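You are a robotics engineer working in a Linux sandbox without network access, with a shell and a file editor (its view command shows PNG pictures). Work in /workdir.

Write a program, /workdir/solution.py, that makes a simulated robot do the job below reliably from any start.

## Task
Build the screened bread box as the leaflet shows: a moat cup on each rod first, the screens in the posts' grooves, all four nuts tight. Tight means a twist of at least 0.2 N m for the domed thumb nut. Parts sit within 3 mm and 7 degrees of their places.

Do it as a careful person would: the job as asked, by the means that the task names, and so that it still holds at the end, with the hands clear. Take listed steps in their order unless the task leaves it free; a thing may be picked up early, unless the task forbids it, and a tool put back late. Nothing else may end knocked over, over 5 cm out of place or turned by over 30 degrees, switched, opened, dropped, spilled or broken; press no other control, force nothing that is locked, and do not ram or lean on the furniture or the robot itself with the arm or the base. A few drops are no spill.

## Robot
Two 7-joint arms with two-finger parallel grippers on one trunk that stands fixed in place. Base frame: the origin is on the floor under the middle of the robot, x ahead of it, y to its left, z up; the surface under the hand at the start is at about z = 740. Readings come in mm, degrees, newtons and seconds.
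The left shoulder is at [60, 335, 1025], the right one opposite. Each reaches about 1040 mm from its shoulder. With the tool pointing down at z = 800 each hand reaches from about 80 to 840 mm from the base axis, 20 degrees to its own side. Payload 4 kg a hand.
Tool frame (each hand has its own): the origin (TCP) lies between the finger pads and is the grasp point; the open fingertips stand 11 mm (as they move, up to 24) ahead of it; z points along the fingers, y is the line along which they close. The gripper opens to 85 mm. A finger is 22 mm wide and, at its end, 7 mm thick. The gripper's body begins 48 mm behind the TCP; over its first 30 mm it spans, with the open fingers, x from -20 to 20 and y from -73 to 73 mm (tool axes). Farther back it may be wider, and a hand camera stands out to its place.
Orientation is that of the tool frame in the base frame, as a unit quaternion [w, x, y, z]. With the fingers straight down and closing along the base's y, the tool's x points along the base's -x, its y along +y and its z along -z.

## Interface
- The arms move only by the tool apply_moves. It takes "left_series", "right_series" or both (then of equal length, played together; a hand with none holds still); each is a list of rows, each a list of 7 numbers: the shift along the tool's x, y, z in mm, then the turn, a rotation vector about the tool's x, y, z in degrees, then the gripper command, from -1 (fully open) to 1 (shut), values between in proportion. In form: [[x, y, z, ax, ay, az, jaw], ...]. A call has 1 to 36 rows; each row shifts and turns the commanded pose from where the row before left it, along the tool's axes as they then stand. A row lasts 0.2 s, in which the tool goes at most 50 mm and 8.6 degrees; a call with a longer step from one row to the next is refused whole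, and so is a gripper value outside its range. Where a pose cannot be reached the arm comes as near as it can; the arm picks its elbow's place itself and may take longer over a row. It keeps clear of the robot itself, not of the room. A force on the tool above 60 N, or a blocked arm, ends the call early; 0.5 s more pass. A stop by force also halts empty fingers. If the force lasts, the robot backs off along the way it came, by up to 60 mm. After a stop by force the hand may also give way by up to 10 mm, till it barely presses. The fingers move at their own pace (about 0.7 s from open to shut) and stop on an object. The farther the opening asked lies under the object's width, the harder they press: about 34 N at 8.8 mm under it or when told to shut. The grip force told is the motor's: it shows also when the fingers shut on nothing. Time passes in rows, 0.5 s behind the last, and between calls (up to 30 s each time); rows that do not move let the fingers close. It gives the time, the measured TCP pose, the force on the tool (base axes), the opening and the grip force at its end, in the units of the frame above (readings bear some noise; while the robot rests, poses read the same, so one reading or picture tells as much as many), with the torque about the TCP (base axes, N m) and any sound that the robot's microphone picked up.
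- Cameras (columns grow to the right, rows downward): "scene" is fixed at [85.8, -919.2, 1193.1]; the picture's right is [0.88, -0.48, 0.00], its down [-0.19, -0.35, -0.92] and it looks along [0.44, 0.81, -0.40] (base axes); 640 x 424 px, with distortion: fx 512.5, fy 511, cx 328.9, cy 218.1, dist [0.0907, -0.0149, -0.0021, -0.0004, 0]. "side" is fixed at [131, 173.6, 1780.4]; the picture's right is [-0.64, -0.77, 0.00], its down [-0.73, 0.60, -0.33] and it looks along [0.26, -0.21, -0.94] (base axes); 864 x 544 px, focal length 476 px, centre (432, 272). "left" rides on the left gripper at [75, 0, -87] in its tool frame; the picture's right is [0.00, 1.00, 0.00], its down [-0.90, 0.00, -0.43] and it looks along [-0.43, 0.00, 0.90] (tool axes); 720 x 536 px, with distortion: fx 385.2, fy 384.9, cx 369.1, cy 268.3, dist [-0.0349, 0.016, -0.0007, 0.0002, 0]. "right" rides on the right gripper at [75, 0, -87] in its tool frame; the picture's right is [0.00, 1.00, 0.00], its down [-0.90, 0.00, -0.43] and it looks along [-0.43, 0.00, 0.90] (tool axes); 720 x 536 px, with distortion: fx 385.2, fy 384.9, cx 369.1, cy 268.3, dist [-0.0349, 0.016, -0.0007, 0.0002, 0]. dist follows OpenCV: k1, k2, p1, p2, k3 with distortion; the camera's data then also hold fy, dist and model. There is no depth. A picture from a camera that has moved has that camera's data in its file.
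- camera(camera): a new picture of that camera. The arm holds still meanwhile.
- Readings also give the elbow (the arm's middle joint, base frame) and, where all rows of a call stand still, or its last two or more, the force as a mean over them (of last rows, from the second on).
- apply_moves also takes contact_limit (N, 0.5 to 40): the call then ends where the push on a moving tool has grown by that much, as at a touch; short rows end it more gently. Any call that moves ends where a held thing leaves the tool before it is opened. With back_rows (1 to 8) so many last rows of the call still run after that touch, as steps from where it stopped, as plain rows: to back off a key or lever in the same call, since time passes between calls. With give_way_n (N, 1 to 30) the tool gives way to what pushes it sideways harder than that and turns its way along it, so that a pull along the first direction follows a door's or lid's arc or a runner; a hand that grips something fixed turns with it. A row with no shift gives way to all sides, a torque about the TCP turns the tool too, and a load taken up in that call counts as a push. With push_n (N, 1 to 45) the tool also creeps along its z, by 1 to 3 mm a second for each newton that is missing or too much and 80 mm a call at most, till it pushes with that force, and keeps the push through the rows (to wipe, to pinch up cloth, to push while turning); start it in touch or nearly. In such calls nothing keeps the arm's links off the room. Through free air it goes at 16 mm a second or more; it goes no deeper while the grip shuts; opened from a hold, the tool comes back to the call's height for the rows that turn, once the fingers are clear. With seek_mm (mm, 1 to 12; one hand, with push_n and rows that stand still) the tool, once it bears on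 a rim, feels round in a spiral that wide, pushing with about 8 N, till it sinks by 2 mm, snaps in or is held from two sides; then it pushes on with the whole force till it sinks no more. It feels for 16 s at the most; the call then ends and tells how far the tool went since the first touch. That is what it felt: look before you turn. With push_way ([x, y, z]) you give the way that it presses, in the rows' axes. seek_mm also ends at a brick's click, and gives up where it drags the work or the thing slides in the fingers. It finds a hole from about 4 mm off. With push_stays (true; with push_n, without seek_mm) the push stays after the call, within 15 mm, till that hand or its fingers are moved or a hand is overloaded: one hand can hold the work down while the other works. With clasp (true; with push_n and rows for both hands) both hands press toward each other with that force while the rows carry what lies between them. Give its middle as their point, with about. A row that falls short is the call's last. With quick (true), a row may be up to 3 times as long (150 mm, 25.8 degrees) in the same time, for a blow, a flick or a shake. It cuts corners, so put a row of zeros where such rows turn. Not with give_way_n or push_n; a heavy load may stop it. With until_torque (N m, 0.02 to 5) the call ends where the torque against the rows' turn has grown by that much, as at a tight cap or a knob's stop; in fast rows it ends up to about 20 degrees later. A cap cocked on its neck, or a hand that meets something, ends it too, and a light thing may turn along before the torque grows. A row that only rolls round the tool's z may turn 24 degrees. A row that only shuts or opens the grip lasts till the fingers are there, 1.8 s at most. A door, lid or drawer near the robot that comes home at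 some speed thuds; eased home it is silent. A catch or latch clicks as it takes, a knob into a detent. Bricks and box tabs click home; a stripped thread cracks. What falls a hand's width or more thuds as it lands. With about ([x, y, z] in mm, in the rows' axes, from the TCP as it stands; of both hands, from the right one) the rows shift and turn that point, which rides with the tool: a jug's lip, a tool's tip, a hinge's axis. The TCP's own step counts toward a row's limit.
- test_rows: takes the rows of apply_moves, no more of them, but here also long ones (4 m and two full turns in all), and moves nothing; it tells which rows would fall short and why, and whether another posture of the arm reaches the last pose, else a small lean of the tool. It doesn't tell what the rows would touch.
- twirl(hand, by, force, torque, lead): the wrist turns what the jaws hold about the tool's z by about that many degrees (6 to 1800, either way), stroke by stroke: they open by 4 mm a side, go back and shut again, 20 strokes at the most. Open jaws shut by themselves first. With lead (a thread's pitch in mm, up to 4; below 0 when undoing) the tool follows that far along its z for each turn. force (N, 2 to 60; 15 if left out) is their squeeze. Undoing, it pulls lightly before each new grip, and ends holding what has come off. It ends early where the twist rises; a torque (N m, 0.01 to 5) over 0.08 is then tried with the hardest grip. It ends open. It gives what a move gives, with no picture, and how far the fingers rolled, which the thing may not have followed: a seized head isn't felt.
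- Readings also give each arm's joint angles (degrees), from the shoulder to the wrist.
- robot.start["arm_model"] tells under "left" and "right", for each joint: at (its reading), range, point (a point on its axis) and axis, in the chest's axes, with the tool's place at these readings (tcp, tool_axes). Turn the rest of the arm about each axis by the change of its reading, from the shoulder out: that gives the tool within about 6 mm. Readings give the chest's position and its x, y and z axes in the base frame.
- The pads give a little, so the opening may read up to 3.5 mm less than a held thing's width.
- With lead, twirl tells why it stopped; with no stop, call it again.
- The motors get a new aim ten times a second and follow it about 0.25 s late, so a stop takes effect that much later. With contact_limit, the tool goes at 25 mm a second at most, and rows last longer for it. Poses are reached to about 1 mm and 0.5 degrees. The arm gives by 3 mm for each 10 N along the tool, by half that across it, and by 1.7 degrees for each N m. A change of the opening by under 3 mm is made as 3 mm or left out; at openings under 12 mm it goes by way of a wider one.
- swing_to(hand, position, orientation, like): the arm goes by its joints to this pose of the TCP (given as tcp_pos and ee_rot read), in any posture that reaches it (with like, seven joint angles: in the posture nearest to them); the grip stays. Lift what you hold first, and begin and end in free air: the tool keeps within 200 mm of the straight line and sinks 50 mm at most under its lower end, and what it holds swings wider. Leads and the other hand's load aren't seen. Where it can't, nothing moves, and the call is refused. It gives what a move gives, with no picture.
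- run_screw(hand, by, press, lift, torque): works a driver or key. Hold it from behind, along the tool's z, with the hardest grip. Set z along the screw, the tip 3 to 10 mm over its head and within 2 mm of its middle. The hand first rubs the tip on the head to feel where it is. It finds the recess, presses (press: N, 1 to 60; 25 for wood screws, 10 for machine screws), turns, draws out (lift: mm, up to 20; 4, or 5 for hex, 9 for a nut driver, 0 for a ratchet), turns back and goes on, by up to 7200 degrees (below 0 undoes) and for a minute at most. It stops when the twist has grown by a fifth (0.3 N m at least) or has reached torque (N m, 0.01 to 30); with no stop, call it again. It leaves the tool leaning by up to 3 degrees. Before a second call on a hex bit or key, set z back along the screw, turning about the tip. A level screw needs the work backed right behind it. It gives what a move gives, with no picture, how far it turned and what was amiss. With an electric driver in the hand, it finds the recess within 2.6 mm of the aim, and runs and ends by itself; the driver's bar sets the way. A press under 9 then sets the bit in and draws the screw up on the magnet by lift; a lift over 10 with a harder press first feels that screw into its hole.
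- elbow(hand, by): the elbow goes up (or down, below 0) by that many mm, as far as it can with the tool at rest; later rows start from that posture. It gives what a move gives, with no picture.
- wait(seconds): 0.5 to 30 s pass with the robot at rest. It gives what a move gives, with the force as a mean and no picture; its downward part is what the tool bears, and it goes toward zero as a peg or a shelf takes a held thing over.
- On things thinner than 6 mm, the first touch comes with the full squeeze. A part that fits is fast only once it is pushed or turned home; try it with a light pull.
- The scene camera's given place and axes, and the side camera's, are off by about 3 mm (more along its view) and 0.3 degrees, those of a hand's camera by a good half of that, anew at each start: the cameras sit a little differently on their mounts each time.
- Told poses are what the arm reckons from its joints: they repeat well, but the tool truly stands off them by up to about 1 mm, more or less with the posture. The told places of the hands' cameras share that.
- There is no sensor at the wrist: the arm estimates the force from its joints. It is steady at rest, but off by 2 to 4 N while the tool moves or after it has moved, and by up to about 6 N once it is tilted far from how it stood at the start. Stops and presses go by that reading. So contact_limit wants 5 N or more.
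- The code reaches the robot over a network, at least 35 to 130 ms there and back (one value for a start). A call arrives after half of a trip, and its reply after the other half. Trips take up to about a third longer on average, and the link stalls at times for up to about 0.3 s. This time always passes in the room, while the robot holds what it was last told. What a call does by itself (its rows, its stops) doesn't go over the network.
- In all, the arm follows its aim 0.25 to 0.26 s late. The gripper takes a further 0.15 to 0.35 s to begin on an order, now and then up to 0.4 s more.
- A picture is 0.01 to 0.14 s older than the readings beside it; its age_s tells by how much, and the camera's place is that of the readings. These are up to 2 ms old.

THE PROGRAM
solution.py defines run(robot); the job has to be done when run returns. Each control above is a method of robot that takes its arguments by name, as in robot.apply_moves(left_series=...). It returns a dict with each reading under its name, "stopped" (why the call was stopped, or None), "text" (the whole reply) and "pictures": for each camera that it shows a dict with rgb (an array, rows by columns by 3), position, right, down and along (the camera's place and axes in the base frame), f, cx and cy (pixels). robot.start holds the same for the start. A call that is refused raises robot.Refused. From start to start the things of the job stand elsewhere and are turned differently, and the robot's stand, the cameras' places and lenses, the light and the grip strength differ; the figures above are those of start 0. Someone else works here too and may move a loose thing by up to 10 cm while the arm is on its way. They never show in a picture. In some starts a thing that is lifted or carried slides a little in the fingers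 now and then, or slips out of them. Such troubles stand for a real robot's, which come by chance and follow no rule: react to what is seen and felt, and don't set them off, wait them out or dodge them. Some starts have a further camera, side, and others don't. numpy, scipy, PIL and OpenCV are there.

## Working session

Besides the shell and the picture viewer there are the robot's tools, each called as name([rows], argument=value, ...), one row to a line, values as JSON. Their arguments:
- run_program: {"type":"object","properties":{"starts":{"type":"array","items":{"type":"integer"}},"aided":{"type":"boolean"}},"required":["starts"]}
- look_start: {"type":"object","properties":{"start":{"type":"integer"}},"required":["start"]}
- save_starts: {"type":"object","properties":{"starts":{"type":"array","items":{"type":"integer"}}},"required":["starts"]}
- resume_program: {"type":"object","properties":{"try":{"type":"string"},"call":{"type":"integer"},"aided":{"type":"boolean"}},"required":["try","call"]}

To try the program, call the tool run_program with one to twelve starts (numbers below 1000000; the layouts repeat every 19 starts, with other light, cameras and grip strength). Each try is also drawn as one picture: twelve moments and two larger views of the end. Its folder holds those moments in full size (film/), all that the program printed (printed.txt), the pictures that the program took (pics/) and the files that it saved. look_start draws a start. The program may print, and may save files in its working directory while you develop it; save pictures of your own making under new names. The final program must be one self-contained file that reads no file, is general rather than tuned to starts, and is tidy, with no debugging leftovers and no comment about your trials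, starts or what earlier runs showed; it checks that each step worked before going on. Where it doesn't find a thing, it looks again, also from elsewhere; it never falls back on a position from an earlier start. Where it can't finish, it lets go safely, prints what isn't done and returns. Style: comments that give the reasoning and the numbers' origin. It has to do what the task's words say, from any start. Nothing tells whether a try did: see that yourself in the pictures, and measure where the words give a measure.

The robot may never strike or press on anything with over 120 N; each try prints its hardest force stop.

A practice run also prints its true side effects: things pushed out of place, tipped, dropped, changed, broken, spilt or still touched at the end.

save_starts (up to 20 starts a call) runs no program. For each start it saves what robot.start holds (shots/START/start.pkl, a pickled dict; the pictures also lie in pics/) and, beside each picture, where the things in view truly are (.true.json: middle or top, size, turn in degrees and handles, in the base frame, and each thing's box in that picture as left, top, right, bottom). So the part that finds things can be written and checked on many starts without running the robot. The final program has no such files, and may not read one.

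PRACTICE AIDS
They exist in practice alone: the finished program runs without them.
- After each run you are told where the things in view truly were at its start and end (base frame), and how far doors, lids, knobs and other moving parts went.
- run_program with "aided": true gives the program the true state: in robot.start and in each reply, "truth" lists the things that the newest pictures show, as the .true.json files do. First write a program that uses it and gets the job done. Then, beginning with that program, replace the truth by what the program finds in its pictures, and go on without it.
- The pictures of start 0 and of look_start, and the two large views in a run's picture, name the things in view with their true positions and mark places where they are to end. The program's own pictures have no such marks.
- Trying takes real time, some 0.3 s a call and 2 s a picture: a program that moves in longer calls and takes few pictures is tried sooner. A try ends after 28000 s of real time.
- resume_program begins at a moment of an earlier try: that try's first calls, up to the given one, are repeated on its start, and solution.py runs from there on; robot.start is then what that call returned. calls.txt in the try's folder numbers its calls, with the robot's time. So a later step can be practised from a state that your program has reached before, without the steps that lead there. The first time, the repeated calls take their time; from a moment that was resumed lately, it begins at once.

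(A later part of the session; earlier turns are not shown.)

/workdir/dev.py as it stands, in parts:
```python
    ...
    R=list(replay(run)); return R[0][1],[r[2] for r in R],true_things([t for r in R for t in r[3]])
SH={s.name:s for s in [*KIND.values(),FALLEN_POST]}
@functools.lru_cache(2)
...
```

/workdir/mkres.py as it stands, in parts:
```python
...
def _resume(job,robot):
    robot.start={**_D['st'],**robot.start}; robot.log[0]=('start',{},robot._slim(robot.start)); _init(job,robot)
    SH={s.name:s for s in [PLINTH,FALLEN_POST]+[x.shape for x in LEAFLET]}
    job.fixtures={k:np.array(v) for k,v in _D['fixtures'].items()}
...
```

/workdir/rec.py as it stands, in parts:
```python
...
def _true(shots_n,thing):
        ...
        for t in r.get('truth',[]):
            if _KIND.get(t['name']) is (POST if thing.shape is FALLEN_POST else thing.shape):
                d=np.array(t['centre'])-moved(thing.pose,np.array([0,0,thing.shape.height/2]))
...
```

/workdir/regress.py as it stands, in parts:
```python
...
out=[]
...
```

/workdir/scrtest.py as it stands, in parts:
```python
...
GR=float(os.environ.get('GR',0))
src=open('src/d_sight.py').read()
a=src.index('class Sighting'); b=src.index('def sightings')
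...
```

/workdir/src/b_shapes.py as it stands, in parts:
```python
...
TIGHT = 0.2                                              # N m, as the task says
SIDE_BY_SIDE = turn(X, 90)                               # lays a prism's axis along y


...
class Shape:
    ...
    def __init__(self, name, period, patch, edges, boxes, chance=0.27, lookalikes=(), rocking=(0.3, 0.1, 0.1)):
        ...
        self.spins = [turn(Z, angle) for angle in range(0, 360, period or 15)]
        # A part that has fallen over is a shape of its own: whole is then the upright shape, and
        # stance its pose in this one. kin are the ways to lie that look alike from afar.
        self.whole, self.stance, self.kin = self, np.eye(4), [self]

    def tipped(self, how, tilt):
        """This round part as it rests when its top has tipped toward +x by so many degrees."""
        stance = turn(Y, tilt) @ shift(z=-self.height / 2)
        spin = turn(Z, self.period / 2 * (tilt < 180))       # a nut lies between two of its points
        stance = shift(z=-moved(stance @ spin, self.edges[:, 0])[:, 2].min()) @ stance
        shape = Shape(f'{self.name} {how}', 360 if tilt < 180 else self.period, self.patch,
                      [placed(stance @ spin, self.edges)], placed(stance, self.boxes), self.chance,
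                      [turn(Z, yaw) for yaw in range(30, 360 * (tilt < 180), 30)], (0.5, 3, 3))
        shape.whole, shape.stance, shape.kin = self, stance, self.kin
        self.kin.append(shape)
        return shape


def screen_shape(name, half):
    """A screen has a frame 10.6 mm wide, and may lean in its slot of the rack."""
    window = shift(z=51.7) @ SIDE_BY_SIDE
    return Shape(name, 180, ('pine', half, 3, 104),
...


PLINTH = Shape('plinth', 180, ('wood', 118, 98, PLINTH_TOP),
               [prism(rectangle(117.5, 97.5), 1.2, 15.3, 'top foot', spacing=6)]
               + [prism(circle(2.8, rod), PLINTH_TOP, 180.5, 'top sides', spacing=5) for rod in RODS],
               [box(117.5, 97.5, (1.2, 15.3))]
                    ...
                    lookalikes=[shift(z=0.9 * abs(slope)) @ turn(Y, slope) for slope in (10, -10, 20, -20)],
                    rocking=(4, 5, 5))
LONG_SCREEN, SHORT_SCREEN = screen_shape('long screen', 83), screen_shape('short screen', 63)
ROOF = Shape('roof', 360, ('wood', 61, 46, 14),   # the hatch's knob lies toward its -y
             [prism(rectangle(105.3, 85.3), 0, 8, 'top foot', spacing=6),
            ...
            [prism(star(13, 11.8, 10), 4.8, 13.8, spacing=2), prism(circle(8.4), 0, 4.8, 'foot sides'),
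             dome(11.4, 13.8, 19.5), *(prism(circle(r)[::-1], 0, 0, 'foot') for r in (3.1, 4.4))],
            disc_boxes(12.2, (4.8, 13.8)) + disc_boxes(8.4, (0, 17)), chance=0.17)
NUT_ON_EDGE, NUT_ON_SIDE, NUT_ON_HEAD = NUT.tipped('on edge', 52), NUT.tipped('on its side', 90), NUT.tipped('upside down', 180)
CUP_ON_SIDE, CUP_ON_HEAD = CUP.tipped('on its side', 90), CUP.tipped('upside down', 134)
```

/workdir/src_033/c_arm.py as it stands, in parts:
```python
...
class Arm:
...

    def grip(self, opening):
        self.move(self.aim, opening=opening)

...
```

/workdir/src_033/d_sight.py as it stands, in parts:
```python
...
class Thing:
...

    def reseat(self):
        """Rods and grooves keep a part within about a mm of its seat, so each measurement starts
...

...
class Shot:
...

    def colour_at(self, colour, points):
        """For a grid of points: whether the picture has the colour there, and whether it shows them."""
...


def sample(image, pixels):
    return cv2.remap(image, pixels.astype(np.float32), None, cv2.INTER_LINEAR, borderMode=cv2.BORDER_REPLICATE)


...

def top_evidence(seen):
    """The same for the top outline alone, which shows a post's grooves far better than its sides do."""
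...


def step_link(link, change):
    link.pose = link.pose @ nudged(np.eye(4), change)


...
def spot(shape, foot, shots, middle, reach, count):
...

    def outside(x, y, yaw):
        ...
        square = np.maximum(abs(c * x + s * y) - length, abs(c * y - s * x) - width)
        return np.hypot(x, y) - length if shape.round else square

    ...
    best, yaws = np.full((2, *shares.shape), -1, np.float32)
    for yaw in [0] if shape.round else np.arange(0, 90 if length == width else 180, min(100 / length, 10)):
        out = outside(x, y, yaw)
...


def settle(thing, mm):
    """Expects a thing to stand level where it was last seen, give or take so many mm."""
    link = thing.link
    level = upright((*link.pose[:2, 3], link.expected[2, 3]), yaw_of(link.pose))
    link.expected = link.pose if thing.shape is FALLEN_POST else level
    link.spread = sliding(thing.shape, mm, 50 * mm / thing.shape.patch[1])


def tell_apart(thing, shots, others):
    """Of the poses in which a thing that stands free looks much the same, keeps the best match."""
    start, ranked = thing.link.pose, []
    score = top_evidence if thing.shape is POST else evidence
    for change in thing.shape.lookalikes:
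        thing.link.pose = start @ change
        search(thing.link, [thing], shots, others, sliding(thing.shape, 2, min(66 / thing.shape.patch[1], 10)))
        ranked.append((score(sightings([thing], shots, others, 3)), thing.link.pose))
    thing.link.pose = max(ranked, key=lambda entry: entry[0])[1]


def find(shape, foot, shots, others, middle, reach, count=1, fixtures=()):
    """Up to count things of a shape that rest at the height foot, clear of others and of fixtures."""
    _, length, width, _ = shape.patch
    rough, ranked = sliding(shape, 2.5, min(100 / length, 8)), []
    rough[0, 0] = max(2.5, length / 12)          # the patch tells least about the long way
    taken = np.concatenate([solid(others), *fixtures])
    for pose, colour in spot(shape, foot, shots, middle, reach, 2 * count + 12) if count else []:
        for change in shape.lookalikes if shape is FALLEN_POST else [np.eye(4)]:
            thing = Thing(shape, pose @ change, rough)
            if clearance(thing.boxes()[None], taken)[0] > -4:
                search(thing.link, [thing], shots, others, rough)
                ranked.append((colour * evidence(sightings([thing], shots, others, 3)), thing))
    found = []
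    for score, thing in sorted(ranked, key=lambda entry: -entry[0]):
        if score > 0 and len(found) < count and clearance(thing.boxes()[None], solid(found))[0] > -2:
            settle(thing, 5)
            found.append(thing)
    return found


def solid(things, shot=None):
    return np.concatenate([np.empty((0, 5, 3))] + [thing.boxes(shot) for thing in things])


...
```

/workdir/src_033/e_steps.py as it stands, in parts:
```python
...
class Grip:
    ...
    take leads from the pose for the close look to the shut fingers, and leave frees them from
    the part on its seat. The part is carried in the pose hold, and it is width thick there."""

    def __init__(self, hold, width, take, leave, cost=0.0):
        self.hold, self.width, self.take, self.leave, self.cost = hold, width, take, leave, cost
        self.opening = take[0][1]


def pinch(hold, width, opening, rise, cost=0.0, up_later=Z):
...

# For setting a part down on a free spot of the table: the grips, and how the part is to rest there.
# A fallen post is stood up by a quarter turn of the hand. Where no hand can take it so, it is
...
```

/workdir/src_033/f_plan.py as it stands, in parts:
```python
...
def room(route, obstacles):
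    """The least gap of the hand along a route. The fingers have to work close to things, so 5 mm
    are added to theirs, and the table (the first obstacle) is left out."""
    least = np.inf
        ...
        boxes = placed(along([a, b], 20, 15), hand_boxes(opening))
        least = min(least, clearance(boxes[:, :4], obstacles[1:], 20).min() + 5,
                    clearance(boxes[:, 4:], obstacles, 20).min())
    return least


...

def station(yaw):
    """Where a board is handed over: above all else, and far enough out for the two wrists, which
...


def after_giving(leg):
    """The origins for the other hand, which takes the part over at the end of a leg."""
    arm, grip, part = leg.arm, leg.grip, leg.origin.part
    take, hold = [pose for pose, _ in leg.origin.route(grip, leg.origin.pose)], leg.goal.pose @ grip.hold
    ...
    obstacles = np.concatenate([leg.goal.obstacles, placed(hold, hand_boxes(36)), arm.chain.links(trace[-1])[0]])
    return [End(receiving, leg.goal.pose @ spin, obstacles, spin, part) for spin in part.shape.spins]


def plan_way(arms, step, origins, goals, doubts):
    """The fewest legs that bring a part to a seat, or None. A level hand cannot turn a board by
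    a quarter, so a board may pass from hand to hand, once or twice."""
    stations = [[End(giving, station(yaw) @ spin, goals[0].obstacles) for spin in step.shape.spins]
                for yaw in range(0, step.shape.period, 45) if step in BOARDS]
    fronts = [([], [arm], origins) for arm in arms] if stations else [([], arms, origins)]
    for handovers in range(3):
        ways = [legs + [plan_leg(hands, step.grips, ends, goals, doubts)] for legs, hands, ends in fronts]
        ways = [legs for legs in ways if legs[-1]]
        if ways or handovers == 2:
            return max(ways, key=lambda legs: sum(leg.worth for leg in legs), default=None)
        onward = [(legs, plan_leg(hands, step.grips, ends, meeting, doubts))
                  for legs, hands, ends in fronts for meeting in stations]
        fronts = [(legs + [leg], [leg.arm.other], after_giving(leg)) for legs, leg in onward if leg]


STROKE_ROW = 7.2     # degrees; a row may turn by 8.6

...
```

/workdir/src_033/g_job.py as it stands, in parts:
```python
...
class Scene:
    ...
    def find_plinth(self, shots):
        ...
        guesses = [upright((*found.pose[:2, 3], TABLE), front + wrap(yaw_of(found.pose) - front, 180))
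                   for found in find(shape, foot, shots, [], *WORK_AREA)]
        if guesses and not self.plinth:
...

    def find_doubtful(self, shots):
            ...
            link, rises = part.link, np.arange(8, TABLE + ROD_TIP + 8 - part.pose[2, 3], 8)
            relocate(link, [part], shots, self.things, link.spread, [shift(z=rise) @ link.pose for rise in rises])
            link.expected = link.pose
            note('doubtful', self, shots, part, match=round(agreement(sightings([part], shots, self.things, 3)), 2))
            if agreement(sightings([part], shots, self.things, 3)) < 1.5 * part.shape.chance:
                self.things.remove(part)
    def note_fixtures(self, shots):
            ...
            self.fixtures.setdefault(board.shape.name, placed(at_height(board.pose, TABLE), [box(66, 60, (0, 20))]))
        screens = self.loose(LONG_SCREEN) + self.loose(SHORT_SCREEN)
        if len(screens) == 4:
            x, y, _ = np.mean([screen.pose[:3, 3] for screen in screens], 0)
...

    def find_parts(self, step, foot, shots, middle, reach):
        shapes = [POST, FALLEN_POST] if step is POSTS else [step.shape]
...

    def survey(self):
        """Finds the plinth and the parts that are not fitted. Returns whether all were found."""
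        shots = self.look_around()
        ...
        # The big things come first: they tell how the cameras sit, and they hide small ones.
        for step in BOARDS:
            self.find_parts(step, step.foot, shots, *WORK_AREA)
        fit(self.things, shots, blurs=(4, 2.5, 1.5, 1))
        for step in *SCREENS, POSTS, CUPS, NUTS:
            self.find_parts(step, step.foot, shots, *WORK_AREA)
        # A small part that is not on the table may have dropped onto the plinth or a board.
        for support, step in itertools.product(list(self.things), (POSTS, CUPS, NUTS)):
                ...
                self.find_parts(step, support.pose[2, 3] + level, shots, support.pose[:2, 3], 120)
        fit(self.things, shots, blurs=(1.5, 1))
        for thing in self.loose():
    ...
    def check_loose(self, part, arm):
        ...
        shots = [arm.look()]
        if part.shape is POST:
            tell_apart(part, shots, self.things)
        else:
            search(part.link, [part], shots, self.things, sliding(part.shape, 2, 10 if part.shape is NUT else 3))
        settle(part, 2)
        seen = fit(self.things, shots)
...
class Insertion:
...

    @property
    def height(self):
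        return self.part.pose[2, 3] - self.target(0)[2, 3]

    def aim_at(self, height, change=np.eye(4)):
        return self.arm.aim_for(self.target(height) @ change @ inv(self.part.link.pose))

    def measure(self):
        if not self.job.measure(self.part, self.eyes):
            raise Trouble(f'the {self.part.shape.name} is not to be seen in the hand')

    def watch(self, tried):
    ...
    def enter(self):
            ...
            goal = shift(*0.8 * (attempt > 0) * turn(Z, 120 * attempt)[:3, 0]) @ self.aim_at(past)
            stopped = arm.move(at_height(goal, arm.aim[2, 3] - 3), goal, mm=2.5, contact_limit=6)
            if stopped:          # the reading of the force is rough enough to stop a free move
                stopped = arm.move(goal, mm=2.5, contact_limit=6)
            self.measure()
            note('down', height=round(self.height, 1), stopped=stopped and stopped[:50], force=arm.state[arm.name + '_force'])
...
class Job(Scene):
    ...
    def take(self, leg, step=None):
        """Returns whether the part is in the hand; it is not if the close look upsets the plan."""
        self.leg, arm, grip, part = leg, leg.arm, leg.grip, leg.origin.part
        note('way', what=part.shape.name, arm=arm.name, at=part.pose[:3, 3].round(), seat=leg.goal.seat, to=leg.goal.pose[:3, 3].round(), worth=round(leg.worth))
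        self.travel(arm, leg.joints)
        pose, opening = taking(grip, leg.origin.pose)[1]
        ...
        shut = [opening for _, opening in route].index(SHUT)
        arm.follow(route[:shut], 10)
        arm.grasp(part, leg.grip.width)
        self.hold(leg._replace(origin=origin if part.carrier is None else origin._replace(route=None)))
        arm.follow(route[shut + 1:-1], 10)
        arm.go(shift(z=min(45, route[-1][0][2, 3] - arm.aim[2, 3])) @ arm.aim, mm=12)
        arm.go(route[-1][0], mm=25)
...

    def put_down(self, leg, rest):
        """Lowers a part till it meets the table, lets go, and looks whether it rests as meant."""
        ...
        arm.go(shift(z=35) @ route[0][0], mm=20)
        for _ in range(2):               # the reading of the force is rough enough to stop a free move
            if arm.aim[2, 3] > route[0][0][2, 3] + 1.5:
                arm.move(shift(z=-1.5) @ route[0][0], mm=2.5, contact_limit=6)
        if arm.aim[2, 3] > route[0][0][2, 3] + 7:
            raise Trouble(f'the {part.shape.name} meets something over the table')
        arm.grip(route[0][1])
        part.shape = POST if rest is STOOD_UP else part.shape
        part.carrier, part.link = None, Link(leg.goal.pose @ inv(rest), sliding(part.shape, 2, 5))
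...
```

View /workdir/v1.png

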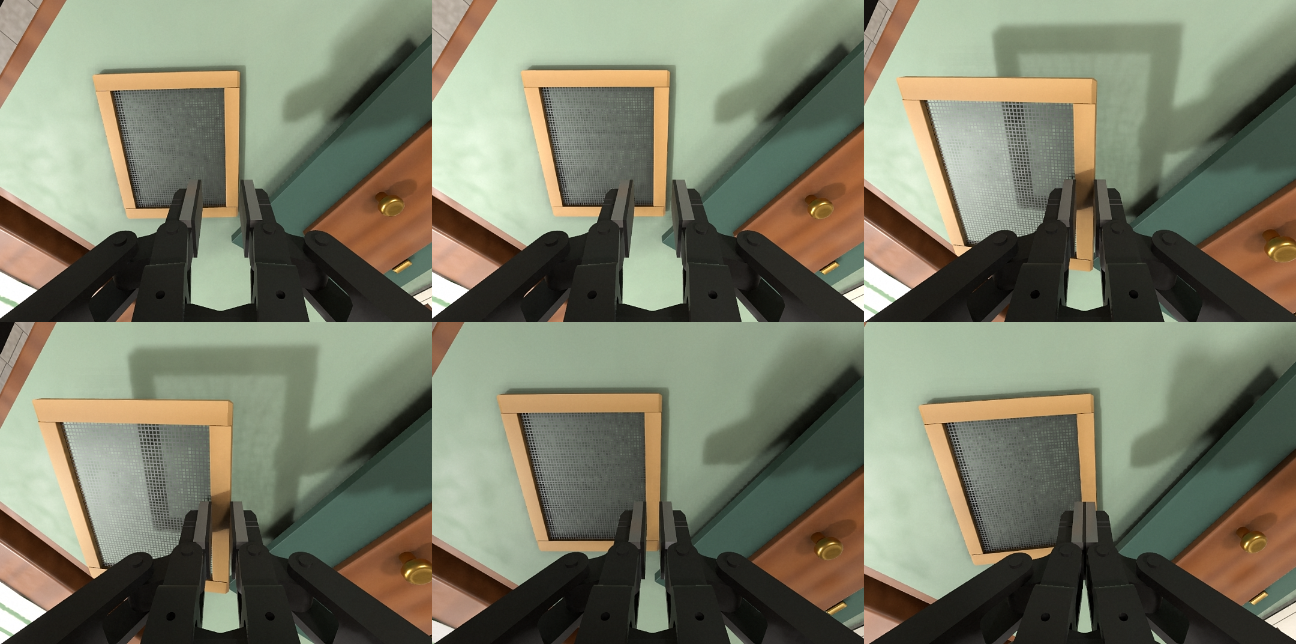

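```bash
cd /workdir; cat > t.py <<'E'
from ed import *
# ---- shapes
between('b_shapes.py','        # A part that has fallen over is','\n\ndef screen_shape','''        # A part that has fallen over is a shape of its own: whole is then the upright shape, and
        # stance its pose in this one. kin are the ways to lie that take up much the same place.
        self.whole, self.stance, self.kin = self, np.eye(4), [self]

    def leaning(self, tilt):
        """The pose in which a round part touches the table, with its top tipped toward +x."""
        pose = turn(Y, tilt) @ shift(z=-self.height / 2)
        return shift(z=-moved(pose @ turn(Z, self.period / 2), self.edges[:, 0])[:, 2].min()) @ pose

    def tipped(self, how, tilt):
        """The shape of a round part that rests so. A nut then lies between two of its points."""
        stance, askew = self.leaning(tilt), tilt < 180
        shape = Shape(f'{self.name} {how}', 360 if askew else self.period, self.patch,
                      [placed(stance @ turn(Z, askew * self.period / 2), self.edges)], placed(stance, self.boxes),
                      self.chance, [turn(Z, yaw) for yaw in range(30, 360 * askew, 30)], (0.5, 3, 3))
        shape.whole, shape.stance, shape.kin = self, stance, self.kin
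        self.kin.append(shape)
        return shape
''')
between('b_shapes.py','def screen_shape','\n\nPLINTH =','''def window(half):
    """The corners of a screen's window, in the plane WINDOW."""
    return rectangle(half - BAR, 52.2 - BAR)


def screen_shape(name, half):
    """A screen may lean a little in its slot of the rack."""
    return Shape(name, 180, ('pine', half, 3, 104),
                 [prism(rectangle(half, 3), 0, 104, spacing=4), prism(window(half)[::-1], -3, 3, 'top foot', WINDOW, 6)],
                 [box(half, 3, (0, 104))], lookalikes=[shift(BAR), shift(-BAR)], rocking=(0.3, 1.5, 0.1))
''')
sub('b_shapes.py',"SIDE_BY_SIDE = turn(X, 90)                               # lays a prism's axis along y\n",
"BAR = 10.6                                               # the width of a screen's frame\nWINDOW = shift(z=51.7) @ turn(X, 90)                     # the plane of its mesh\n")
sub('b_shapes.py',"*(prism(circle(r)[::-1], 0, 0, 'foot') for r in (3.1, 4.4))]","prism(circle(4.2)[::-1], 0, 0, 'foot')]")
sub('b_shapes.py',"                    rocking=(4, 5, 5))\n","                    rocking=(4, 5, 5))\nFALLEN_POST.whole = POST\n")
between('b_shapes.py','NUT_ON_EDGE, NUT',None,'''# The ways in which they come to rest after a fall, each on two of their rims or on one face.
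NUT_ON_EDGE, NUT_ON_SIDE = NUT.tipped('on edge', 52), NUT.tipped('on its side', 90)
NUT_ON_HEAD = NUT.tipped('upside down', 180)
CUP_ON_SIDE, CUP_ON_HEAD = CUP.tipped('on its side', 90), CUP.tipped('upside down', 134)
''')
# ---- sight
sub('d_sight.py','''    def reseat(self):''','''    @property
    def fallen(self):
        return self.shape is not self.shape.whole or tilt_of(self.pose) > 10

    @property
    def spins(self):
        """The changes of its pose after which it is the same. A fallen screen has no top."""
        flips = [shift(z=104) @ turn(Y, 180)] * (self.shape.flat and self.fallen)
        return [spin @ flip for spin in self.shape.spins for flip in [np.eye(4), *flips]]

    def reseat(self):''')
between('d_sight.py','    def colour_at','\n\ndef sample','''    def mask(self, colour):
        rgb = cv2.GaussianBlur(self.rgb, (3, 3), 0).astype(np.float32) / 255
        table = rgb[coloured(rgb, 'table')][::20]
        if len(table) > 1000:        # the table top serves to take out the camera's colour cast
            rgb *= TABLE_TINT / np.median(table / table[:, 1:2], 0)
        return coloured(rgb, colour).astype(np.float32)

    def colour_at(self, colour, points):
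        """For a grid of points: whether the picture has the colour there, and whether it shows them."""
        pixels, inside = self.project(points)
        coarse = points[::6, ::6]
        free = ~hidden(self.pose[:3, 3], coarse.reshape(-1, 3), self.arms).reshape(coarse.shape[:2])
        shown = inside & free.repeat(6, 0).repeat(6, 1)[:len(points), :points.shape[1]]
        return sample(self.mask(colour), pixels) * shown, shown

    def shade(self, pose, radii):
        """The light in the darker places on some circles round a pose's z axis."""
        points = np.pad(np.vstack([circle(radius) for radius in radii]), ((0, 0), (0, 1)))
        return np.percentile(sample(self.light, self.project(moved(pose, points))[0][None]).mean(2), 15) + 1e-4

    def windows(self, corners):
        """The poses in which a rectangle would show as one of the picture's holes in pine wood."""
        mask = cv2.morphologyEx(self.mask('pine').astype(np.uint8), cv2.MORPH_CLOSE, np.ones((3, 3), np.uint8))
        contours, family = cv2.findContours(mask, cv2.RETR_CCOMP, cv2.CHAIN_APPROX_SIMPLE)
        lens = np.column_stack([np.diag([*self.focal, 1])[:, :2], [*self.centre, 1]])
        for k, contour in enumerate(contours):
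            pixels = cv2.approxPolyDP(cv2.convexHull(contour), 0.03 * cv2.arcLength(contour, True), True)[:, 0]
            for first in range(2 * (family[0, k, 3] >= 0 and len(pixels) == 4 and cv2.contourArea(contour) > 1000)):
                _, *fits = cv2.solvePnPGeneric(np.pad(corners, ((0, 0), (0, 1))), np.roll(pixels, first, 0) * 1.0,
                                               lens, np.array(self.distortion), flags=cv2.SOLVEPNP_IPPE)
                yield from (self.pose @ shift(*place.ravel()) @ turn(np.degrees(spin.ravel()))
                            for spin, place, error in zip(*fits) if error < 4)
''')
between('d_sight.py','def top_evidence','\n\ndef step_link','''def likeness(seen):
    """A score for choosing between poses that look much alike. Of a post only the top outline
    counts, which shows its grooves far better than the sides do. A nut has the same outline
    upside down, but then its hole shows, less than half as bright as the collar round it."""
    score = 0.0
    for each in seen:
        shape, match = each.thing.shape, each.pull(np.zeros(1), 1.0)[0]
        score += each.share @ (shape.edges[each.index, 4, 1] * (match - 0.4) if shape is POST else match - 0.3)
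        if shape is NUT_ON_HEAD:
            hole, collar = (each.shot.shade(each.thing.pose @ shape.stance, radii) for radii in ((1, 2, 2.7), (5.5, 7)))
            score += 30 * max(0.75 - hole / collar, -0.3)
    return score
''')
sub('d_sight.py',"return np.hypot(x, y) - length if shape.round else square","return np.hypot(x, y) - length if shape.whole.round else square")
sub('d_sight.py',"for yaw in [0] if shape.round else np","for yaw in [0] if shape.whole.round else np")
between('d_sight.py','def settle','\n\ndef solid','''def settle(thing, mm):
    """Expects a thing to rest where it was last seen, give or take so many mm. Only a fallen
    post or screen is long enough to lean on something; all else stands level."""
    link = thing.link
    level = upright((*link.pose[:2, 3], link.expected[2, 3]), yaw_of(link.pose))
    link.expected = link.pose if thing.fallen and not thing.shape.whole.round else level
    link.spread = sliding(thing.shape, mm, 50 * mm / thing.shape.patch[1])
    if thing.fallen and thing.shape.flat:
        link.spread = spread_of(mm, mm, WINDOW)


def tell_apart(thing, shots, others, shapes=()):
    """Of the poses in which a thing that stands free looks much the same, keeps the best match.
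    Any further shapes that it may have must match clearly better than its present one."""
    start, present, ranked = thing.link.pose, thing.shape, []
    for shape in dict.fromkeys([present, *shapes]):
        for change in shape.lookalikes:
            thing.shape, thing.link.pose = shape, start @ change
            search(thing.link, [thing], shots, others, sliding(shape, 2, min(130 / shape.patch[1] ** 1.1, 12)))
            score = likeness(sightings([thing], shots, others, 3)) + 3 * (shape is present)
            ranked.append((score, shape, thing.link.pose))
    _, thing.shape, thing.link.pose = max(ranked, key=lambda entry: entry[0])


Candidate = collections.namedtuple('Candidate', 'score match thing')


def examined(thing, colour, shots, others, fixtures=()):
    """A rough find as a list of one candidate, or of none if something else is in its place."""
    if clearance(thing.boxes()[None], np.concatenate([solid(others), *fixtures]))[0] < -4:
        return []
    search(thing.link, [thing], shots, others, thing.link.spread)
    seen = sightings([thing], shots, others, 3)
    return [Candidate(colour * evidence(seen), agreement(seen), thing)]


def candidates(shape, foot, shots, others, middle, reach, count, fixtures=()):
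    """What may be things of a shape that rest at the height foot, at the count likeliest spots."""
    length = shape.patch[1]
    rough = sliding(shape, 2.5, min(100 / length, 8))
    rough[0, 0] = max(2.5, length / 12)          # the patch tells least about the long way
    return [candidate for pose, colour in spot(shape, foot, shots, middle, reach, count)
            for change in (shape.lookalikes if shape is not shape.whole else [np.eye(4)])
            for candidate in examined(Thing(shape, pose @ change, rough), colour, shots, others, fixtures)]


def fallen_screens(shape, shots, others):
    """What may be screens that lie or lean anyhow, by their windows."""
    return [candidate for shot in shots for pose in shot.windows(window(shape.patch[1]))
            for candidate in examined(Thing(shape, pose @ inv(WINDOW), spread_of(4, 3, WINDOW)), 0.5, shots, others)]


def choose(ranked, count, found=()):
    """Adds the best candidates to those found, up to count things that are clear of one another."""
    found = list(found)
    for score, _, thing in sorted(ranked, key=lambda candidate: -candidate.score):
        if score > 0 and len(found) < count and clearance(thing.boxes()[None], solid(found))[0] > -2:
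            if tilt_of(thing.pose) > 90:
                thing.link = Link(thing.pose @ thing.spins[1], thing.link.spread)
            settle(thing, 5)
            found.append(thing)
    return found
''')
sub('d_sight.py',"min(130 / shape.patch[1] ** 1.1, 12)","12 if shape.whole.round else 66 / shape.patch[1]")
# ---- steps
between('e_steps.py','# For setting a part down on',None,'''def frame_grips(shape):
    """A fallen screen is wider than the fingers open, so they pinch one bar of its frame from
    above. The mesh lies less than 2 mm under the frame's face: the inner fingertip is set down
    on it, and catches the bar only while the hand leans outward by 8 degrees."""
    side = shape.patch[1] - BAR / 2
    places = [(x, BAR / 2, -Z) for x in (0, 35, -35)] + [(s * side, z, s * X) for s in (1, -1) for z in (22, 52)]
    grips = []
    for (x, z, outward), roll in itertools.product(places, (1, -1)):
        hold = frame((x, 0, z), roll * np.cross(Y, outward), -Y - np.tan(np.radians(8)) * outward) @ shift(z=-24.2)
        near, above = hold @ shift(z=-5), hold @ shift(z=-60)
        grips.append(Grip(hold, 11.5, [(above, 17), (near, 17), (near, SHUT)], [], abs(x) / 20, presses=True))
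    return grips


FRAME_GRIPS = {step: frame_grips(step.shape) for step in SCREENS}

# A way to set a part down on a free spot of the table: the grips, the part's pose on that spot
# as it is let go, and the shape that it then has.
Aside = collections.namedtuple('Aside', 'grips rest shape')


def righting(shape, tilt, angles):
    """Sets down a tipped cup or nut, leant back to tilt. The fingers close across its widest rim
    and come from the side of its top by one of the angles. They reach as far past the rim's
    middle as leaves their low corner 1.5 mm over the table, both in taking and in setting down."""
    height, width = (9.3, 26) if shape.whole is NUT else (8.2, 45.5)
    rest, middle = shift(z=2) @ shape.whole.leaning(tilt) @ inv(shape.stance), moved(shape.stance, height * Z)
    heights, grips = np.array([middle[2], moved(rest, middle)[2]]) - 1.5, []
    for angle in angles:
        leans = np.radians([angle, angle - tilt_of(shape.stance) + tilt])
        depth, aside = max((min(9, *(heights - 11 * abs(np.sin(leans)) + aside * np.sin(leans)) / np.cos(leans)), -abs(aside), aside)
                           for aside in range(-4, 5))[::2]
        hold = shift(*middle) @ downward(180, angle) @ shift(-aside, 0, depth - fingertip(width))
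        grips += [pinch(hold @ turn(Z, roll), width, width + 12, 50, 9 - depth, rest[2, :3]) for roll in (0, 180)]
    return Aside(grips, rest, min(shape.kin, key=lambda other: abs(tilt_of(other.stance) - tilt)))


# A hand near the table can lean by about a quarter turn in all, so a part may be righted in
# stages; the last 15 degrees (a cup's last 40) it rocks back by itself. Where no hand has room
# for that, the part is first laid down in the open.
SET_ASIDE = {
    CUP: [Aside([pinch(shift(z=19 + abs(lean) / 6) @ downward(0, lean) @ shift(z=-24), 16, 30, 45, abs(lean) / 10)
                 for lean in (0, 20, -20, -35)], np.eye(4), CUP)],
    CUP_ON_SIDE: [righting(CUP_ON_SIDE, 15, (37, 25, 50)), righting(CUP_ON_SIDE, 40, (0, 20, -10))],
    CUP_ON_HEAD: [righting(CUP_ON_HEAD, 40, (40, 55)), righting(CUP_ON_HEAD, 90, (0, 20, -15))],
    NUT: [Aside(NUTS.grips, np.eye(4), NUT)],
    NUT_ON_EDGE: [righting(NUT_ON_EDGE, 15, (18, 0, 35, -15))],
    NUT_ON_SIDE: [righting(NUT_ON_SIDE, 15, (37, 25, 50)), righting(NUT_ON_SIDE, 52, (18, 0, -15))],
    NUT_ON_HEAD: [righting(NUT_ON_HEAD, 90, (30, 38, 52)), righting(NUT_ON_HEAD, 180, (0, 25, -25))],
    POST: [Aside(POSTS.grips, np.eye(4), POST)],
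    FALLEN_POST: [Aside([lying_grip(along, *way, -X) for along in (-36, -12, 12)
                         for way in ((180, -45), (180, -30), (180, -60), (0, 20), (0, 35))],
                        shift(-11, 0, 52.5) @ turn(Y, 90), POST),
                  Aside([lying_grip(along, 0, lean, Z) for along in (-42, -20, 0) for lean in (0, 25, -25)],
                        np.eye(4), FALLEN_POST)]}
''')
sub('e_steps.py','''    the part on its seat. The part is carried in the pose hold, and it is width thick there."""

    def __init__(self, hold, width, take, leave, cost=0.0):
        self.hold, self.width, self.take, self.leave, self.cost = hold, width, take, leave, cost
        self.opening = take[0][1]
''','''    the part on its seat. The part is carried in the pose hold, and it is width thick there.
    A grip that presses goes on till the fingertips touch, before it shuts."""

    def __init__(self, hold, width, take, leave, cost=0.0, presses=False):
        self.hold, self.width, self.take, self.leave, self.cost = hold, width, take, leave, cost
        self.opening, self.presses = take[0][1], presses
''')
# ---- arm
sub('c_arm.py','''    def grip(self, opening):''','''    def touch(self, goal, mm=2.5):
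        """Goes slowly till it meets something. The reading of the force is rough enough to stop
        a free move now and then, so a stop has to come twice."""
        return self.move(goal, mm=mm, contact_limit=6) and self.move(goal, mm=mm, contact_limit=6)

    def grip(self, opening):''')
# ---- plan
between('f_plan.py','def station(yaw)','\n\ndef after_giving','''def stations(step):
    """Poses in which a part is handed over, above all else; each list has those that look alike.
    A board lies far enough out for the two wrists, which are nearer to the shoulders when the
    hands meet at a right angle than when they face each other. A screen slopes, with its face
    toward the one hand and its top toward the other."""
    if step in BOARDS:
        return [[upright((760 if yaw % 90 else 600, 0, 1140), yaw) @ spin for spin in step.shape.spins]
                for yaw in range(0, step.shape.period, 45)]
    return [[upright((560, 0, 1030), yaw) @ turn(X, tilt)] for yaw in (0, 40, -40, 180, 140, -140) for tilt in (45, 70)]
''')
sub('f_plan.py',"spin, part) for spin in part.shape.spins]","spin, part) for spin in part.spins]")
between('f_plan.py','def plan_way','\n\nSTROKE_ROW','''def plan_way(arms, step, origins, goals, doubts):
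    """The fewest legs that bring a part to a seat, or None. A level hand cannot turn a board by
    a quarter, and a pinch at its frame is no grip for putting a screen in. So these may pass
    from hand to hand, once or twice."""
    meetings = [[End(giving, pose, goals[0].obstacles) for pose in poses]
                for poses in stations(step) if step in BOARDS or origins[0].part.fallen]
    fronts = [([], [arm], origins) for arm in arms] if meetings else [([], arms, origins)]
    for handovers in range(3):
        ways = [legs + [plan_leg(hands, step.grips, ends, goals, doubts)] for legs, hands, ends in fronts]
        ways = [legs for legs in ways if legs[-1]]
        if ways or handovers == 2:
            return max(ways, key=lambda legs: sum(leg.worth for leg in legs), default=None)
        grips = step.grips if handovers else FRAME_GRIPS.get(step, step.grips)
        onward = [(legs, plan_leg(hands, grips, ends, meeting, doubts))
                  for legs, hands, ends in fronts for meeting in meetings]
        fronts = [(legs + [leg], [leg.arm.other], after_giving(leg)) for legs, leg in onward if leg]
''')
sub('f_plan.py','''    are added to theirs, and the table (the first obstacle) is left out."""''','''    are added to theirs, and the table (the first obstacle) counts only if they would touch it."""''')
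sub('f_plan.py','''        least = min(least, clearance(boxes[:, :4], obstacles[1:], 20).min() + 5,
                    clearance(boxes[:, 4:], obstacles, 20).min())''','''        least = min(least, clearance(boxes[:, :4], obstacles[1:], 20).min() + 5,
                    clearance(boxes[:, :4], obstacles[:1], 20).min() * 10,
                    clearance(boxes[:, 4:], obstacles, 20).min())''')
# ---- job
sub('g_job.py',"for found in find(shape, foot, shots, [], *WORK_AREA)]","for found in choose(candidates(shape, foot, shots, [], *WORK_AREA, 14), 1)]")
sub('g_job.py',"""            relocate(link, [part], shots, self.things, link.spread, [shift(z=rise) @ link.pose for rise in rises])
            link.expected = link.pose
""","""            relocate(link, [part], shots, self.things, link.spread, [shift(z=rise) @ link.pose for rise in rises])
            beside_rod = part.shape.round and np.linalg.norm((link.pose - link.expected)[:2, 3]) > 4
            link.expected = link.pose
""")
sub('g_job.py',"            if agreement(sightings([part], shots, self.things, 3)) < 1.5 * part.shape.chance:","            if beside_rod or agreement(sightings([part], shots, self.things, 3)) < 1.5 * part.shape.chance:")
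between('g_job.py','    def find_parts','\n    def survey','''    def dropped(self, step, shots):
        """Candidates for a part that lies any way up, on the table, on the plinth or on a board."""
        if step.shape.flat:
            return fallen_screens(step.shape, shots, self.things) if step in SCREENS else []
        places = [(TABLE, *WORK_AREA)] + [(support.pose[2, 3] + level, support.pose[:2, 3], 120)
                                          for support in self.things for level in LEVELS.get(support.shape, ())]
        # The rack and the risers have bars of the same wood as a post.
        bars = [self.fixtures[name] for name in ('rack', FLOOR.name, ROOF.name) if name in self.fixtures]
        ways = [(shape, 5, []) for shape in step.shape.kin] + [(FALLEN_POST, 14, bars)] * (step is POSTS)
        return [candidate for (foot, *area), (shape, *options) in itertools.product(places, ways)
                for candidate in candidates(shape, foot, shots, self.things, *area, *options)]

    def find_parts(self, step, shots):
        """Takes those that plainly stand as they were laid out, and for the rest the best guesses."""
        missing = len(step.seats) - sum(thing.shape.whole is step.shape for thing in self.things)
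        if missing:
            ranked = candidates(step.shape, step.foot, shots, self.things, *WORK_AREA, 2 * missing + 12)
            plain = choose([each for each in ranked if each.match > 1.5 * step.shape.chance], missing)
            self.things += plain if len(plain) == missing else choose(ranked + self.dropped(step, shots), missing, plain)
''')
between('g_job.py','        for step in BOARDS:\n            self.find_parts','        fit(self.things, shots, blurs=(1.5, 1))','''        for step in BOARDS:
            self.find_parts(step, shots)
        fit(self.things, shots, blurs=(4, 2.5, 1.5, 1))
        for step in *SCREENS, POSTS, CUPS, NUTS:
            self.find_parts(step, shots)
''')
sub('g_job.py','''        if part.shape is POST:
            tell_apart(part, shots, self.things)
        else:
            search(part.link, [part], shots, self.things, sliding(part.shape, 2, 10 if part.shape is NUT else 3))
''','''        if part.shape is POST or part.shape.whole.round:
            tell_apart(part, shots, self.things, part.shape.kin)
        else:
            search(part.link, [part], shots, self.things, sliding(part.shape, 2, 3))
''')
sub('g_job.py','''        screens = self.loose(LONG_SCREEN) + self.loose(SHORT_SCREEN)
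''','''        screens = [screen for screen in self.loose(LONG_SCREEN) + self.loose(SHORT_SCREEN) if not screen.fallen]
''')
sub('g_job.py','''            stopped = arm.move(at_height(goal, arm.aim[2, 3] - 3), goal, mm=2.5, contact_limit=6)
            if stopped:          # the reading of the force is rough enough to stop a free move
                stopped = arm.move(goal, mm=2.5, contact_limit=6)
''','''            stopped = arm.touch(at_height(goal, arm.aim[2, 3] - 3), goal)
''')
sub('c_arm.py','''    def touch(self, goal, mm=2.5):''','''    def touch(self, *goals, mm=2.5):''')
sub('c_arm.py','''self.move(goal, mm=mm, contact_limit=6) and self.move(goal, mm=mm, contact_limit=6)''','''self.move(*goals, mm=mm, contact_limit=6) and self.move(goals[-1], mm=mm, contact_limit=6)''')
sub('g_job.py','''        self.leg, arm, grip, part = leg, leg.arm, leg.grip, leg.origin.part
''','''        self.leg, arm, grip, part = leg, leg.arm, leg.grip, leg.origin.part
        shape = part.shape
''')
sub('g_job.py','''        if part.carrier and self.confirm(step, part) or room(route, self.obstacles(part)) < 1 \\
                or abs(''','''        if part.carrier and self.confirm(step, part) or room(route, self.obstacles(part)) < 1 \\
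                or part.shape is not shape or abs(''')
sub('g_job.py','''        arm.follow(route[:shut], 10)
''','''        arm.follow(route[:shut], 10)
        if grip.presses:         # 2 mm beyond the touch make about 6 N
            arm.touch(arm.aim @ shift(z=9), mm=1)
            arm.move(arm.aim @ shift(z=2))
''')
sub('g_job.py',"    def put_down(self, leg, rest):","    def put_down(self, leg, aside):")
sub('g_job.py','''        for _ in range(2):               # the reading of the force is rough enough to stop a free move
            if arm.aim[2, 3] > route[0][0][2, 3] + 1.5:
                arm.move(shift(z=-1.5) @ route[0][0], mm=2.5, contact_limit=6)
''','''        arm.touch(shift(z=-1.5) @ route[0][0])
''')
sub('g_job.py','''        part.shape = POST if rest is STOOD_UP else part.shape
        part.carrier, part.link = None, Link(leg.goal.pose @ inv(rest), sliding(part.shape, 2, 5))
''','''        part.shape, part.carrier = aside.shape, None
        part.link = Link(leg.goal.pose @ inv(aside.rest), sliding(part.shape, 2, 5))
''')
sub('g_job.py',"for part in parts for spin in part.shape.spins]","for part in parts for spin in part.spins]")
sub('g_job.py','''        for grips, rest in SET_ASIDE.get(parts[0].shape, []):
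            goals = [End(placing, spots[k] @ turn(Z, yaw) @ rest, around''','''        for aside in SET_ASIDE.get(parts[0].shape, []):
            goals = [End(placing, spots[k] @ turn(Z, yaw) @ aside.rest, around''')
sub('g_job.py',"plan_leg(self.arms, grips, self.origins(parts, obstacles), goals, self.doubts)\n            if leg:\n                return leg, rest","plan_leg(self.arms, aside.grips, self.origins(parts, obstacles), goals, self.doubts)\n            if leg:\n                return leg, aside")
sub('g_job.py','''        parts = doubtful or self.loose(step.shape) or step is POSTS and self.loose(FALLEN_POST)
''','''        loose = [thing for thing in self.loose() if thing.shape.whole is step.shape]
        parts = doubtful or [part for part in loose if not part.fallen] or loose[:1]
''')
sub('./rec.py',"is (POST if thing.shape is FALLEN_POST else thing.shape)","is thing.shape.whole")
sub('./dev.py',"[*KIND.values(),FALLEN_POST]}","[*KIND.values(),FALLEN_POST,*NUT.kin,*CUP.kin]}")
sub('./mkres.py',"[PLINTH,FALLEN_POST]+","[PLINTH,FALLEN_POST]+NUT.kin+CUP.kin+")
E
python t.py; grep -n "STOOD_UP\|top_evidence\|SIDE_BY_SIDE\| find(" src/*.py mock.py regress.py; cat mock.py regress.py regsum.py
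```

```text
"""kinematic mock: perfect vision, no contacts; reports planning failures, joint limits and near misses"""
import dev
from dev import *
VERB=os.environ.get('V')
W={**pickle.load(open('worlds1.pkl','rb')),**pickle.load(open('worlds2.pkl','rb'))}
if os.path.exists('w3.pkl'): W.update(pickle.load(open('w3.pkl','rb')))
def load_world(job,n):
    T,F=W[n]; job.things=[Thing(SH[k],p,sliding(SH[k],1,1)) for k,p in T]; job.plinth=job.things[0]; job.fixtures=dict(F); job.spots=pickle.load(open('spots.pkl','rb'))[n]
class Mock:
    class Refused(Exception): pass
    def __init__(s,n):
        from lib_dev import start
        s.start=start(n%19); s.st=dict(s.start); s.time=0; s.job=None; s.warn=[]; s.what=''; s.part=None
        s.A={k:Arm(None,k,s.st) for k in('left','right')}; s.cmd={k:a.pose for k,a in s.A.items()}
        for k,a in s.A.items(): s.set(k,a.joints); s.cmd[k]=a.pose
        s.start=dict(s.st); s.n=0
    def set(s,k,q):
        P=s.A[k].chain.forward(q[None])[0][0]; x,y,z,w=Rotation.from_matrix(P[:3,:3]).as_quat()
        s.st.update({k+'_joint angles':q.tolist(),k+'_tcp_pos':P[:3,3].tolist(),k+'_ee_rot':[w,x,y,z]})
    def reply(s,stopped=None): return dict(s.st,stopped=stopped)
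    def check(s,k,Q,kind):
        j=s.job
        if j is None or j.plinth is None: return
        a=[a for a in j.arms if a.name==k][0]; Q=np.array(Q); P=a.chain.forward(Q)[0]
        ob=np.concatenate([*j.fixtures.values(),solid(t for t in j.things if t.carrier is not a and (t is not s.part or kind=='swing'))])
        H=placed(P,hand_boxes(s.st[k+'_width']))
        g=min(clearance(H[:,4:],ob).min(),clearance(a.chain.links(Q),ob).min())
        o=min(clearance(H,a.other.boxes()).min(),clearance(a.chain.links(Q),a.other.boxes()).min())
        e=a.chain.ease(Q).min()
        if VERB and g<0: k2=int(np.argmin([min(clearance(H[:,4:],b[None]).min(),clearance(a.chain.links(Q),b[None]).min()) for b in ob])); print("HIT",P[0][:3,3],P[-1][:3,3],tilt_of(P[-1]),ob[k2][[0,4]].round().tolist(),[round(clearance(H[:,i:i+1],ob[k2][None]).min()) for i in range(len(H[0]))])
        if g<(8 if kind=='swing' else 1.5) or o<10 or e<2: s.warn.append(f'[{s.what} {k[0]} {kind} gap{g:.0f} arm{o:.0f} ease{e:.0f}]')
    def apply_moves(s,**kw):
        k='left' if 'left_series' in kw else 'right'; rows=kw[k+'_series']; a=s.A[k]; q=a.joints[None]; Q=[]
        assert 0<len(rows)<=36
        for r in rows:
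            assert np.linalg.norm(r[:3])<=50 and np.linalg.norm(r[3:6])<=8.6 and abs(r[6])<=1,r
            s.cmd[k]=s.cmd[k]@nudged(np.eye(4),np.array(r[:6]))
            for _ in range(4): q,m=a.chain.toward(q,s.cmd[k]); q=np.clip(q,*a.chain.range.T)
            Q.append(q[0]); s.time+=max(.2,np.linalg.norm(r[:3])/25*('contact_limit' in kw))
        w=(1-rows[-1][6])*42.5
        s.st[k+'_width']=max(w,s.thick) if w<1 else w
        s.set(k,q[0]); s.time+=.7; s.check(k,Q,'move')
        if 'until_torque' in kw:
            s.n+=1
            if s.n%20>16: return s.reply('torque')
        return s.reply()
    def swing_to(s,hand,position,orientation,like):
        q0=s.A[hand].joints; s.check(hand,np.linspace(q0,like,30),'swing')
        s.set(hand,np.array(like)); s.cmd[hand]=s.A[hand].pose; s.time+=7; return s.reply()
def play_(n):
    r=Mock(n); job=Job(r); r.job=job; r.thick=0; out=[]; t0=time.process_time()
    def note(tag,*a,**k):
        if VERB: print(tag,k)
        if tag=='way':
            r.what=f"{k['what'][:5]}{k.get('seat','')}"; out.append(f"{r.what}:{k['arm'][0]}{k.get('worth',k.get('grip'))}")
        if tag=='no viewpoint': out.append('(blind)')
    dev.note=note
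    def survey():
        job.look_around()
        if job.plinth is None: load_world(job,n)
        return True
    job.survey=survey; job.check_loose=lambda *a:True
    def measure(part,eyes,**k):
        if 'earlier' in k and part.shape is NUT: part.link.pose=shift(z=-1.5)@part.link.pose
        r.time+=.3*len(eyes); return True
    job.measure=measure
    for a in job.arms: a.look=lambda:None
    take=job.take
    def take_(leg,*a): r.thick=leg.grip.width; r.part=leg.origin.part; return take(leg,*a)
    job.take=take_
    tighten=job.tighten
    def tighten_(k): r.part=job.seated[NUTS][k]; r.thick=25; r.n=0; tighten(k)
    job.tighten=tighten_
    square=job.square
    def square_(p): r.part=p; r.thick=31; p.link.pose=p.seat@turn(Z,5); n=len(out); square(p); len(out)==n and out.append('NOSQUARE')
    job.square=square_
    job.draw_in(); job.free_hands(); job.survey()
    for _ in range(20):
        try: job.build(); break
        except Trouble as t:
            out.append(f'!!{t}'); todo=[s for s in LEAFLET if len(job.seated[s])<len(s.seats)]
            if todo:
                step=todo[0]; parts=[p for p in job.things if p.shape is step.shape and p not in job.seated[step].values()]
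                seat=[k for k in range(len(step.seats)) if k not in job.seated[step]][0]
                p=parts[0] if parts else Thing(step.shape,np.eye(4),np.eye(6))
                out.append(str(p.pose[:2,3].round()))
                p.carrier=job.plinth; p.link=Link(step.seats[seat],np.eye(6)); job.seated[step][seat]=p; p.seat=p.link.pose
            else: job.tight.add([k for k in (0,2,1,3) if k not in job.tight][0])
            for a in job.arms: r.set(a.name,HOME); r.cmd[a.name]=r.A[a.name].pose; a.state.update(r.st); a.aim=a.pose; a.link=Link(a.pose,TOOL_SPREAD)
    job.free_hands()
    short=[o for o in out if not o.startswith(('cup','post','long','short','nut')) or 'None' in o] if not os.environ.get('A') else out
    print(n,f't={r.time:.0f} cpu={time.process_time()-t0:.0f}',*short,*dict.fromkeys(r.warn),flush=True)
if __name__=='__main__':
    for n in map(int,sys.argv[1:]): play_(n)
from dev import *
out=[]
def terr(r,t):
    c=[(np.array(x['centre'])-moved(t.pose,np.array([0,0,t.shape.height/2])),x) for x in r.truth if KIND.get(x['name']) is t.shape]
    return min(c,key=lambda e:np.linalg.norm(e[0])) if c else (None,None)
for run in sys.argv[2:]:
  for d in sorted(glob.glob('runs/'+run)):
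    run=d[5:]; L,S=logs(run); last=None
    for k,s in enumerate(S):
        if s['tag']!='measure' or s['part'] is None or not k: continue
        n,p,c=s['things'][s['part']]
        if c not in('left','right') or len(s['cams'])!=2 or p[2,3]<900 or p[2,3]>1000 or len(S[k-1]['things'])!=len(s['things']): continue
        r=Re(run,s['call'],after=False,tag='measure'); r.live()
        try: ok=bool(r.job.measure(r.part,r.eyes))
        except Trouble as e: ok=str(e)
        a,ta=terr(r,r.part); b,tb=terr(r,r.job.plinth)
        seen=sightings([r.part],r.last,r.job.things,3)
        out.append(dict(run=run,call=s['call'],name=n,ok=ok,err=None if a is None or b is None or np.linalg.norm(a)>30 else (a-b)[:2],diff=difference(r.part.pose,p),match=[(e.count,agreement([e])) for e in seen],
            yaw=None if a is None or b is None else wrap((ta['yaw']-yaw_of(r.part.pose))-(tb['yaw']-yaw_of(r.job.plinth.pose)),90)))
pickle.dump(out,open(sys.argv[1],'wb'))
import pickle,numpy as np,collections
np.set_printoptions(suppress=True,linewidth=170,precision=2)
for f in('w1.pkl','w2.pkl'):
    D=pickle.load(open(f,'rb')); G=collections.defaultdict(list)
    for d in D: G[d['name']].append(d)
    for n,v in G.items():
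        e=np.array([np.linalg.norm(d['err']) for d in v if d['err'] is not None]); y=[abs(d['yaw']) for d in v if d['yaw'] is not None and n not in('cup','nut')]
        print(f,n,len(v),len(e),np.percentile(e,[50,90,100]) if len(e) else '',np.percentile(y,[50,90]) if y else '','notok',sum(d['ok'] is not True for d in v),
          [f"{d['run']}:{d['call']}{d['diff'][:3].round()}" for d in v if np.linalg.norm(d['diff'][:3])>3][:6])
```

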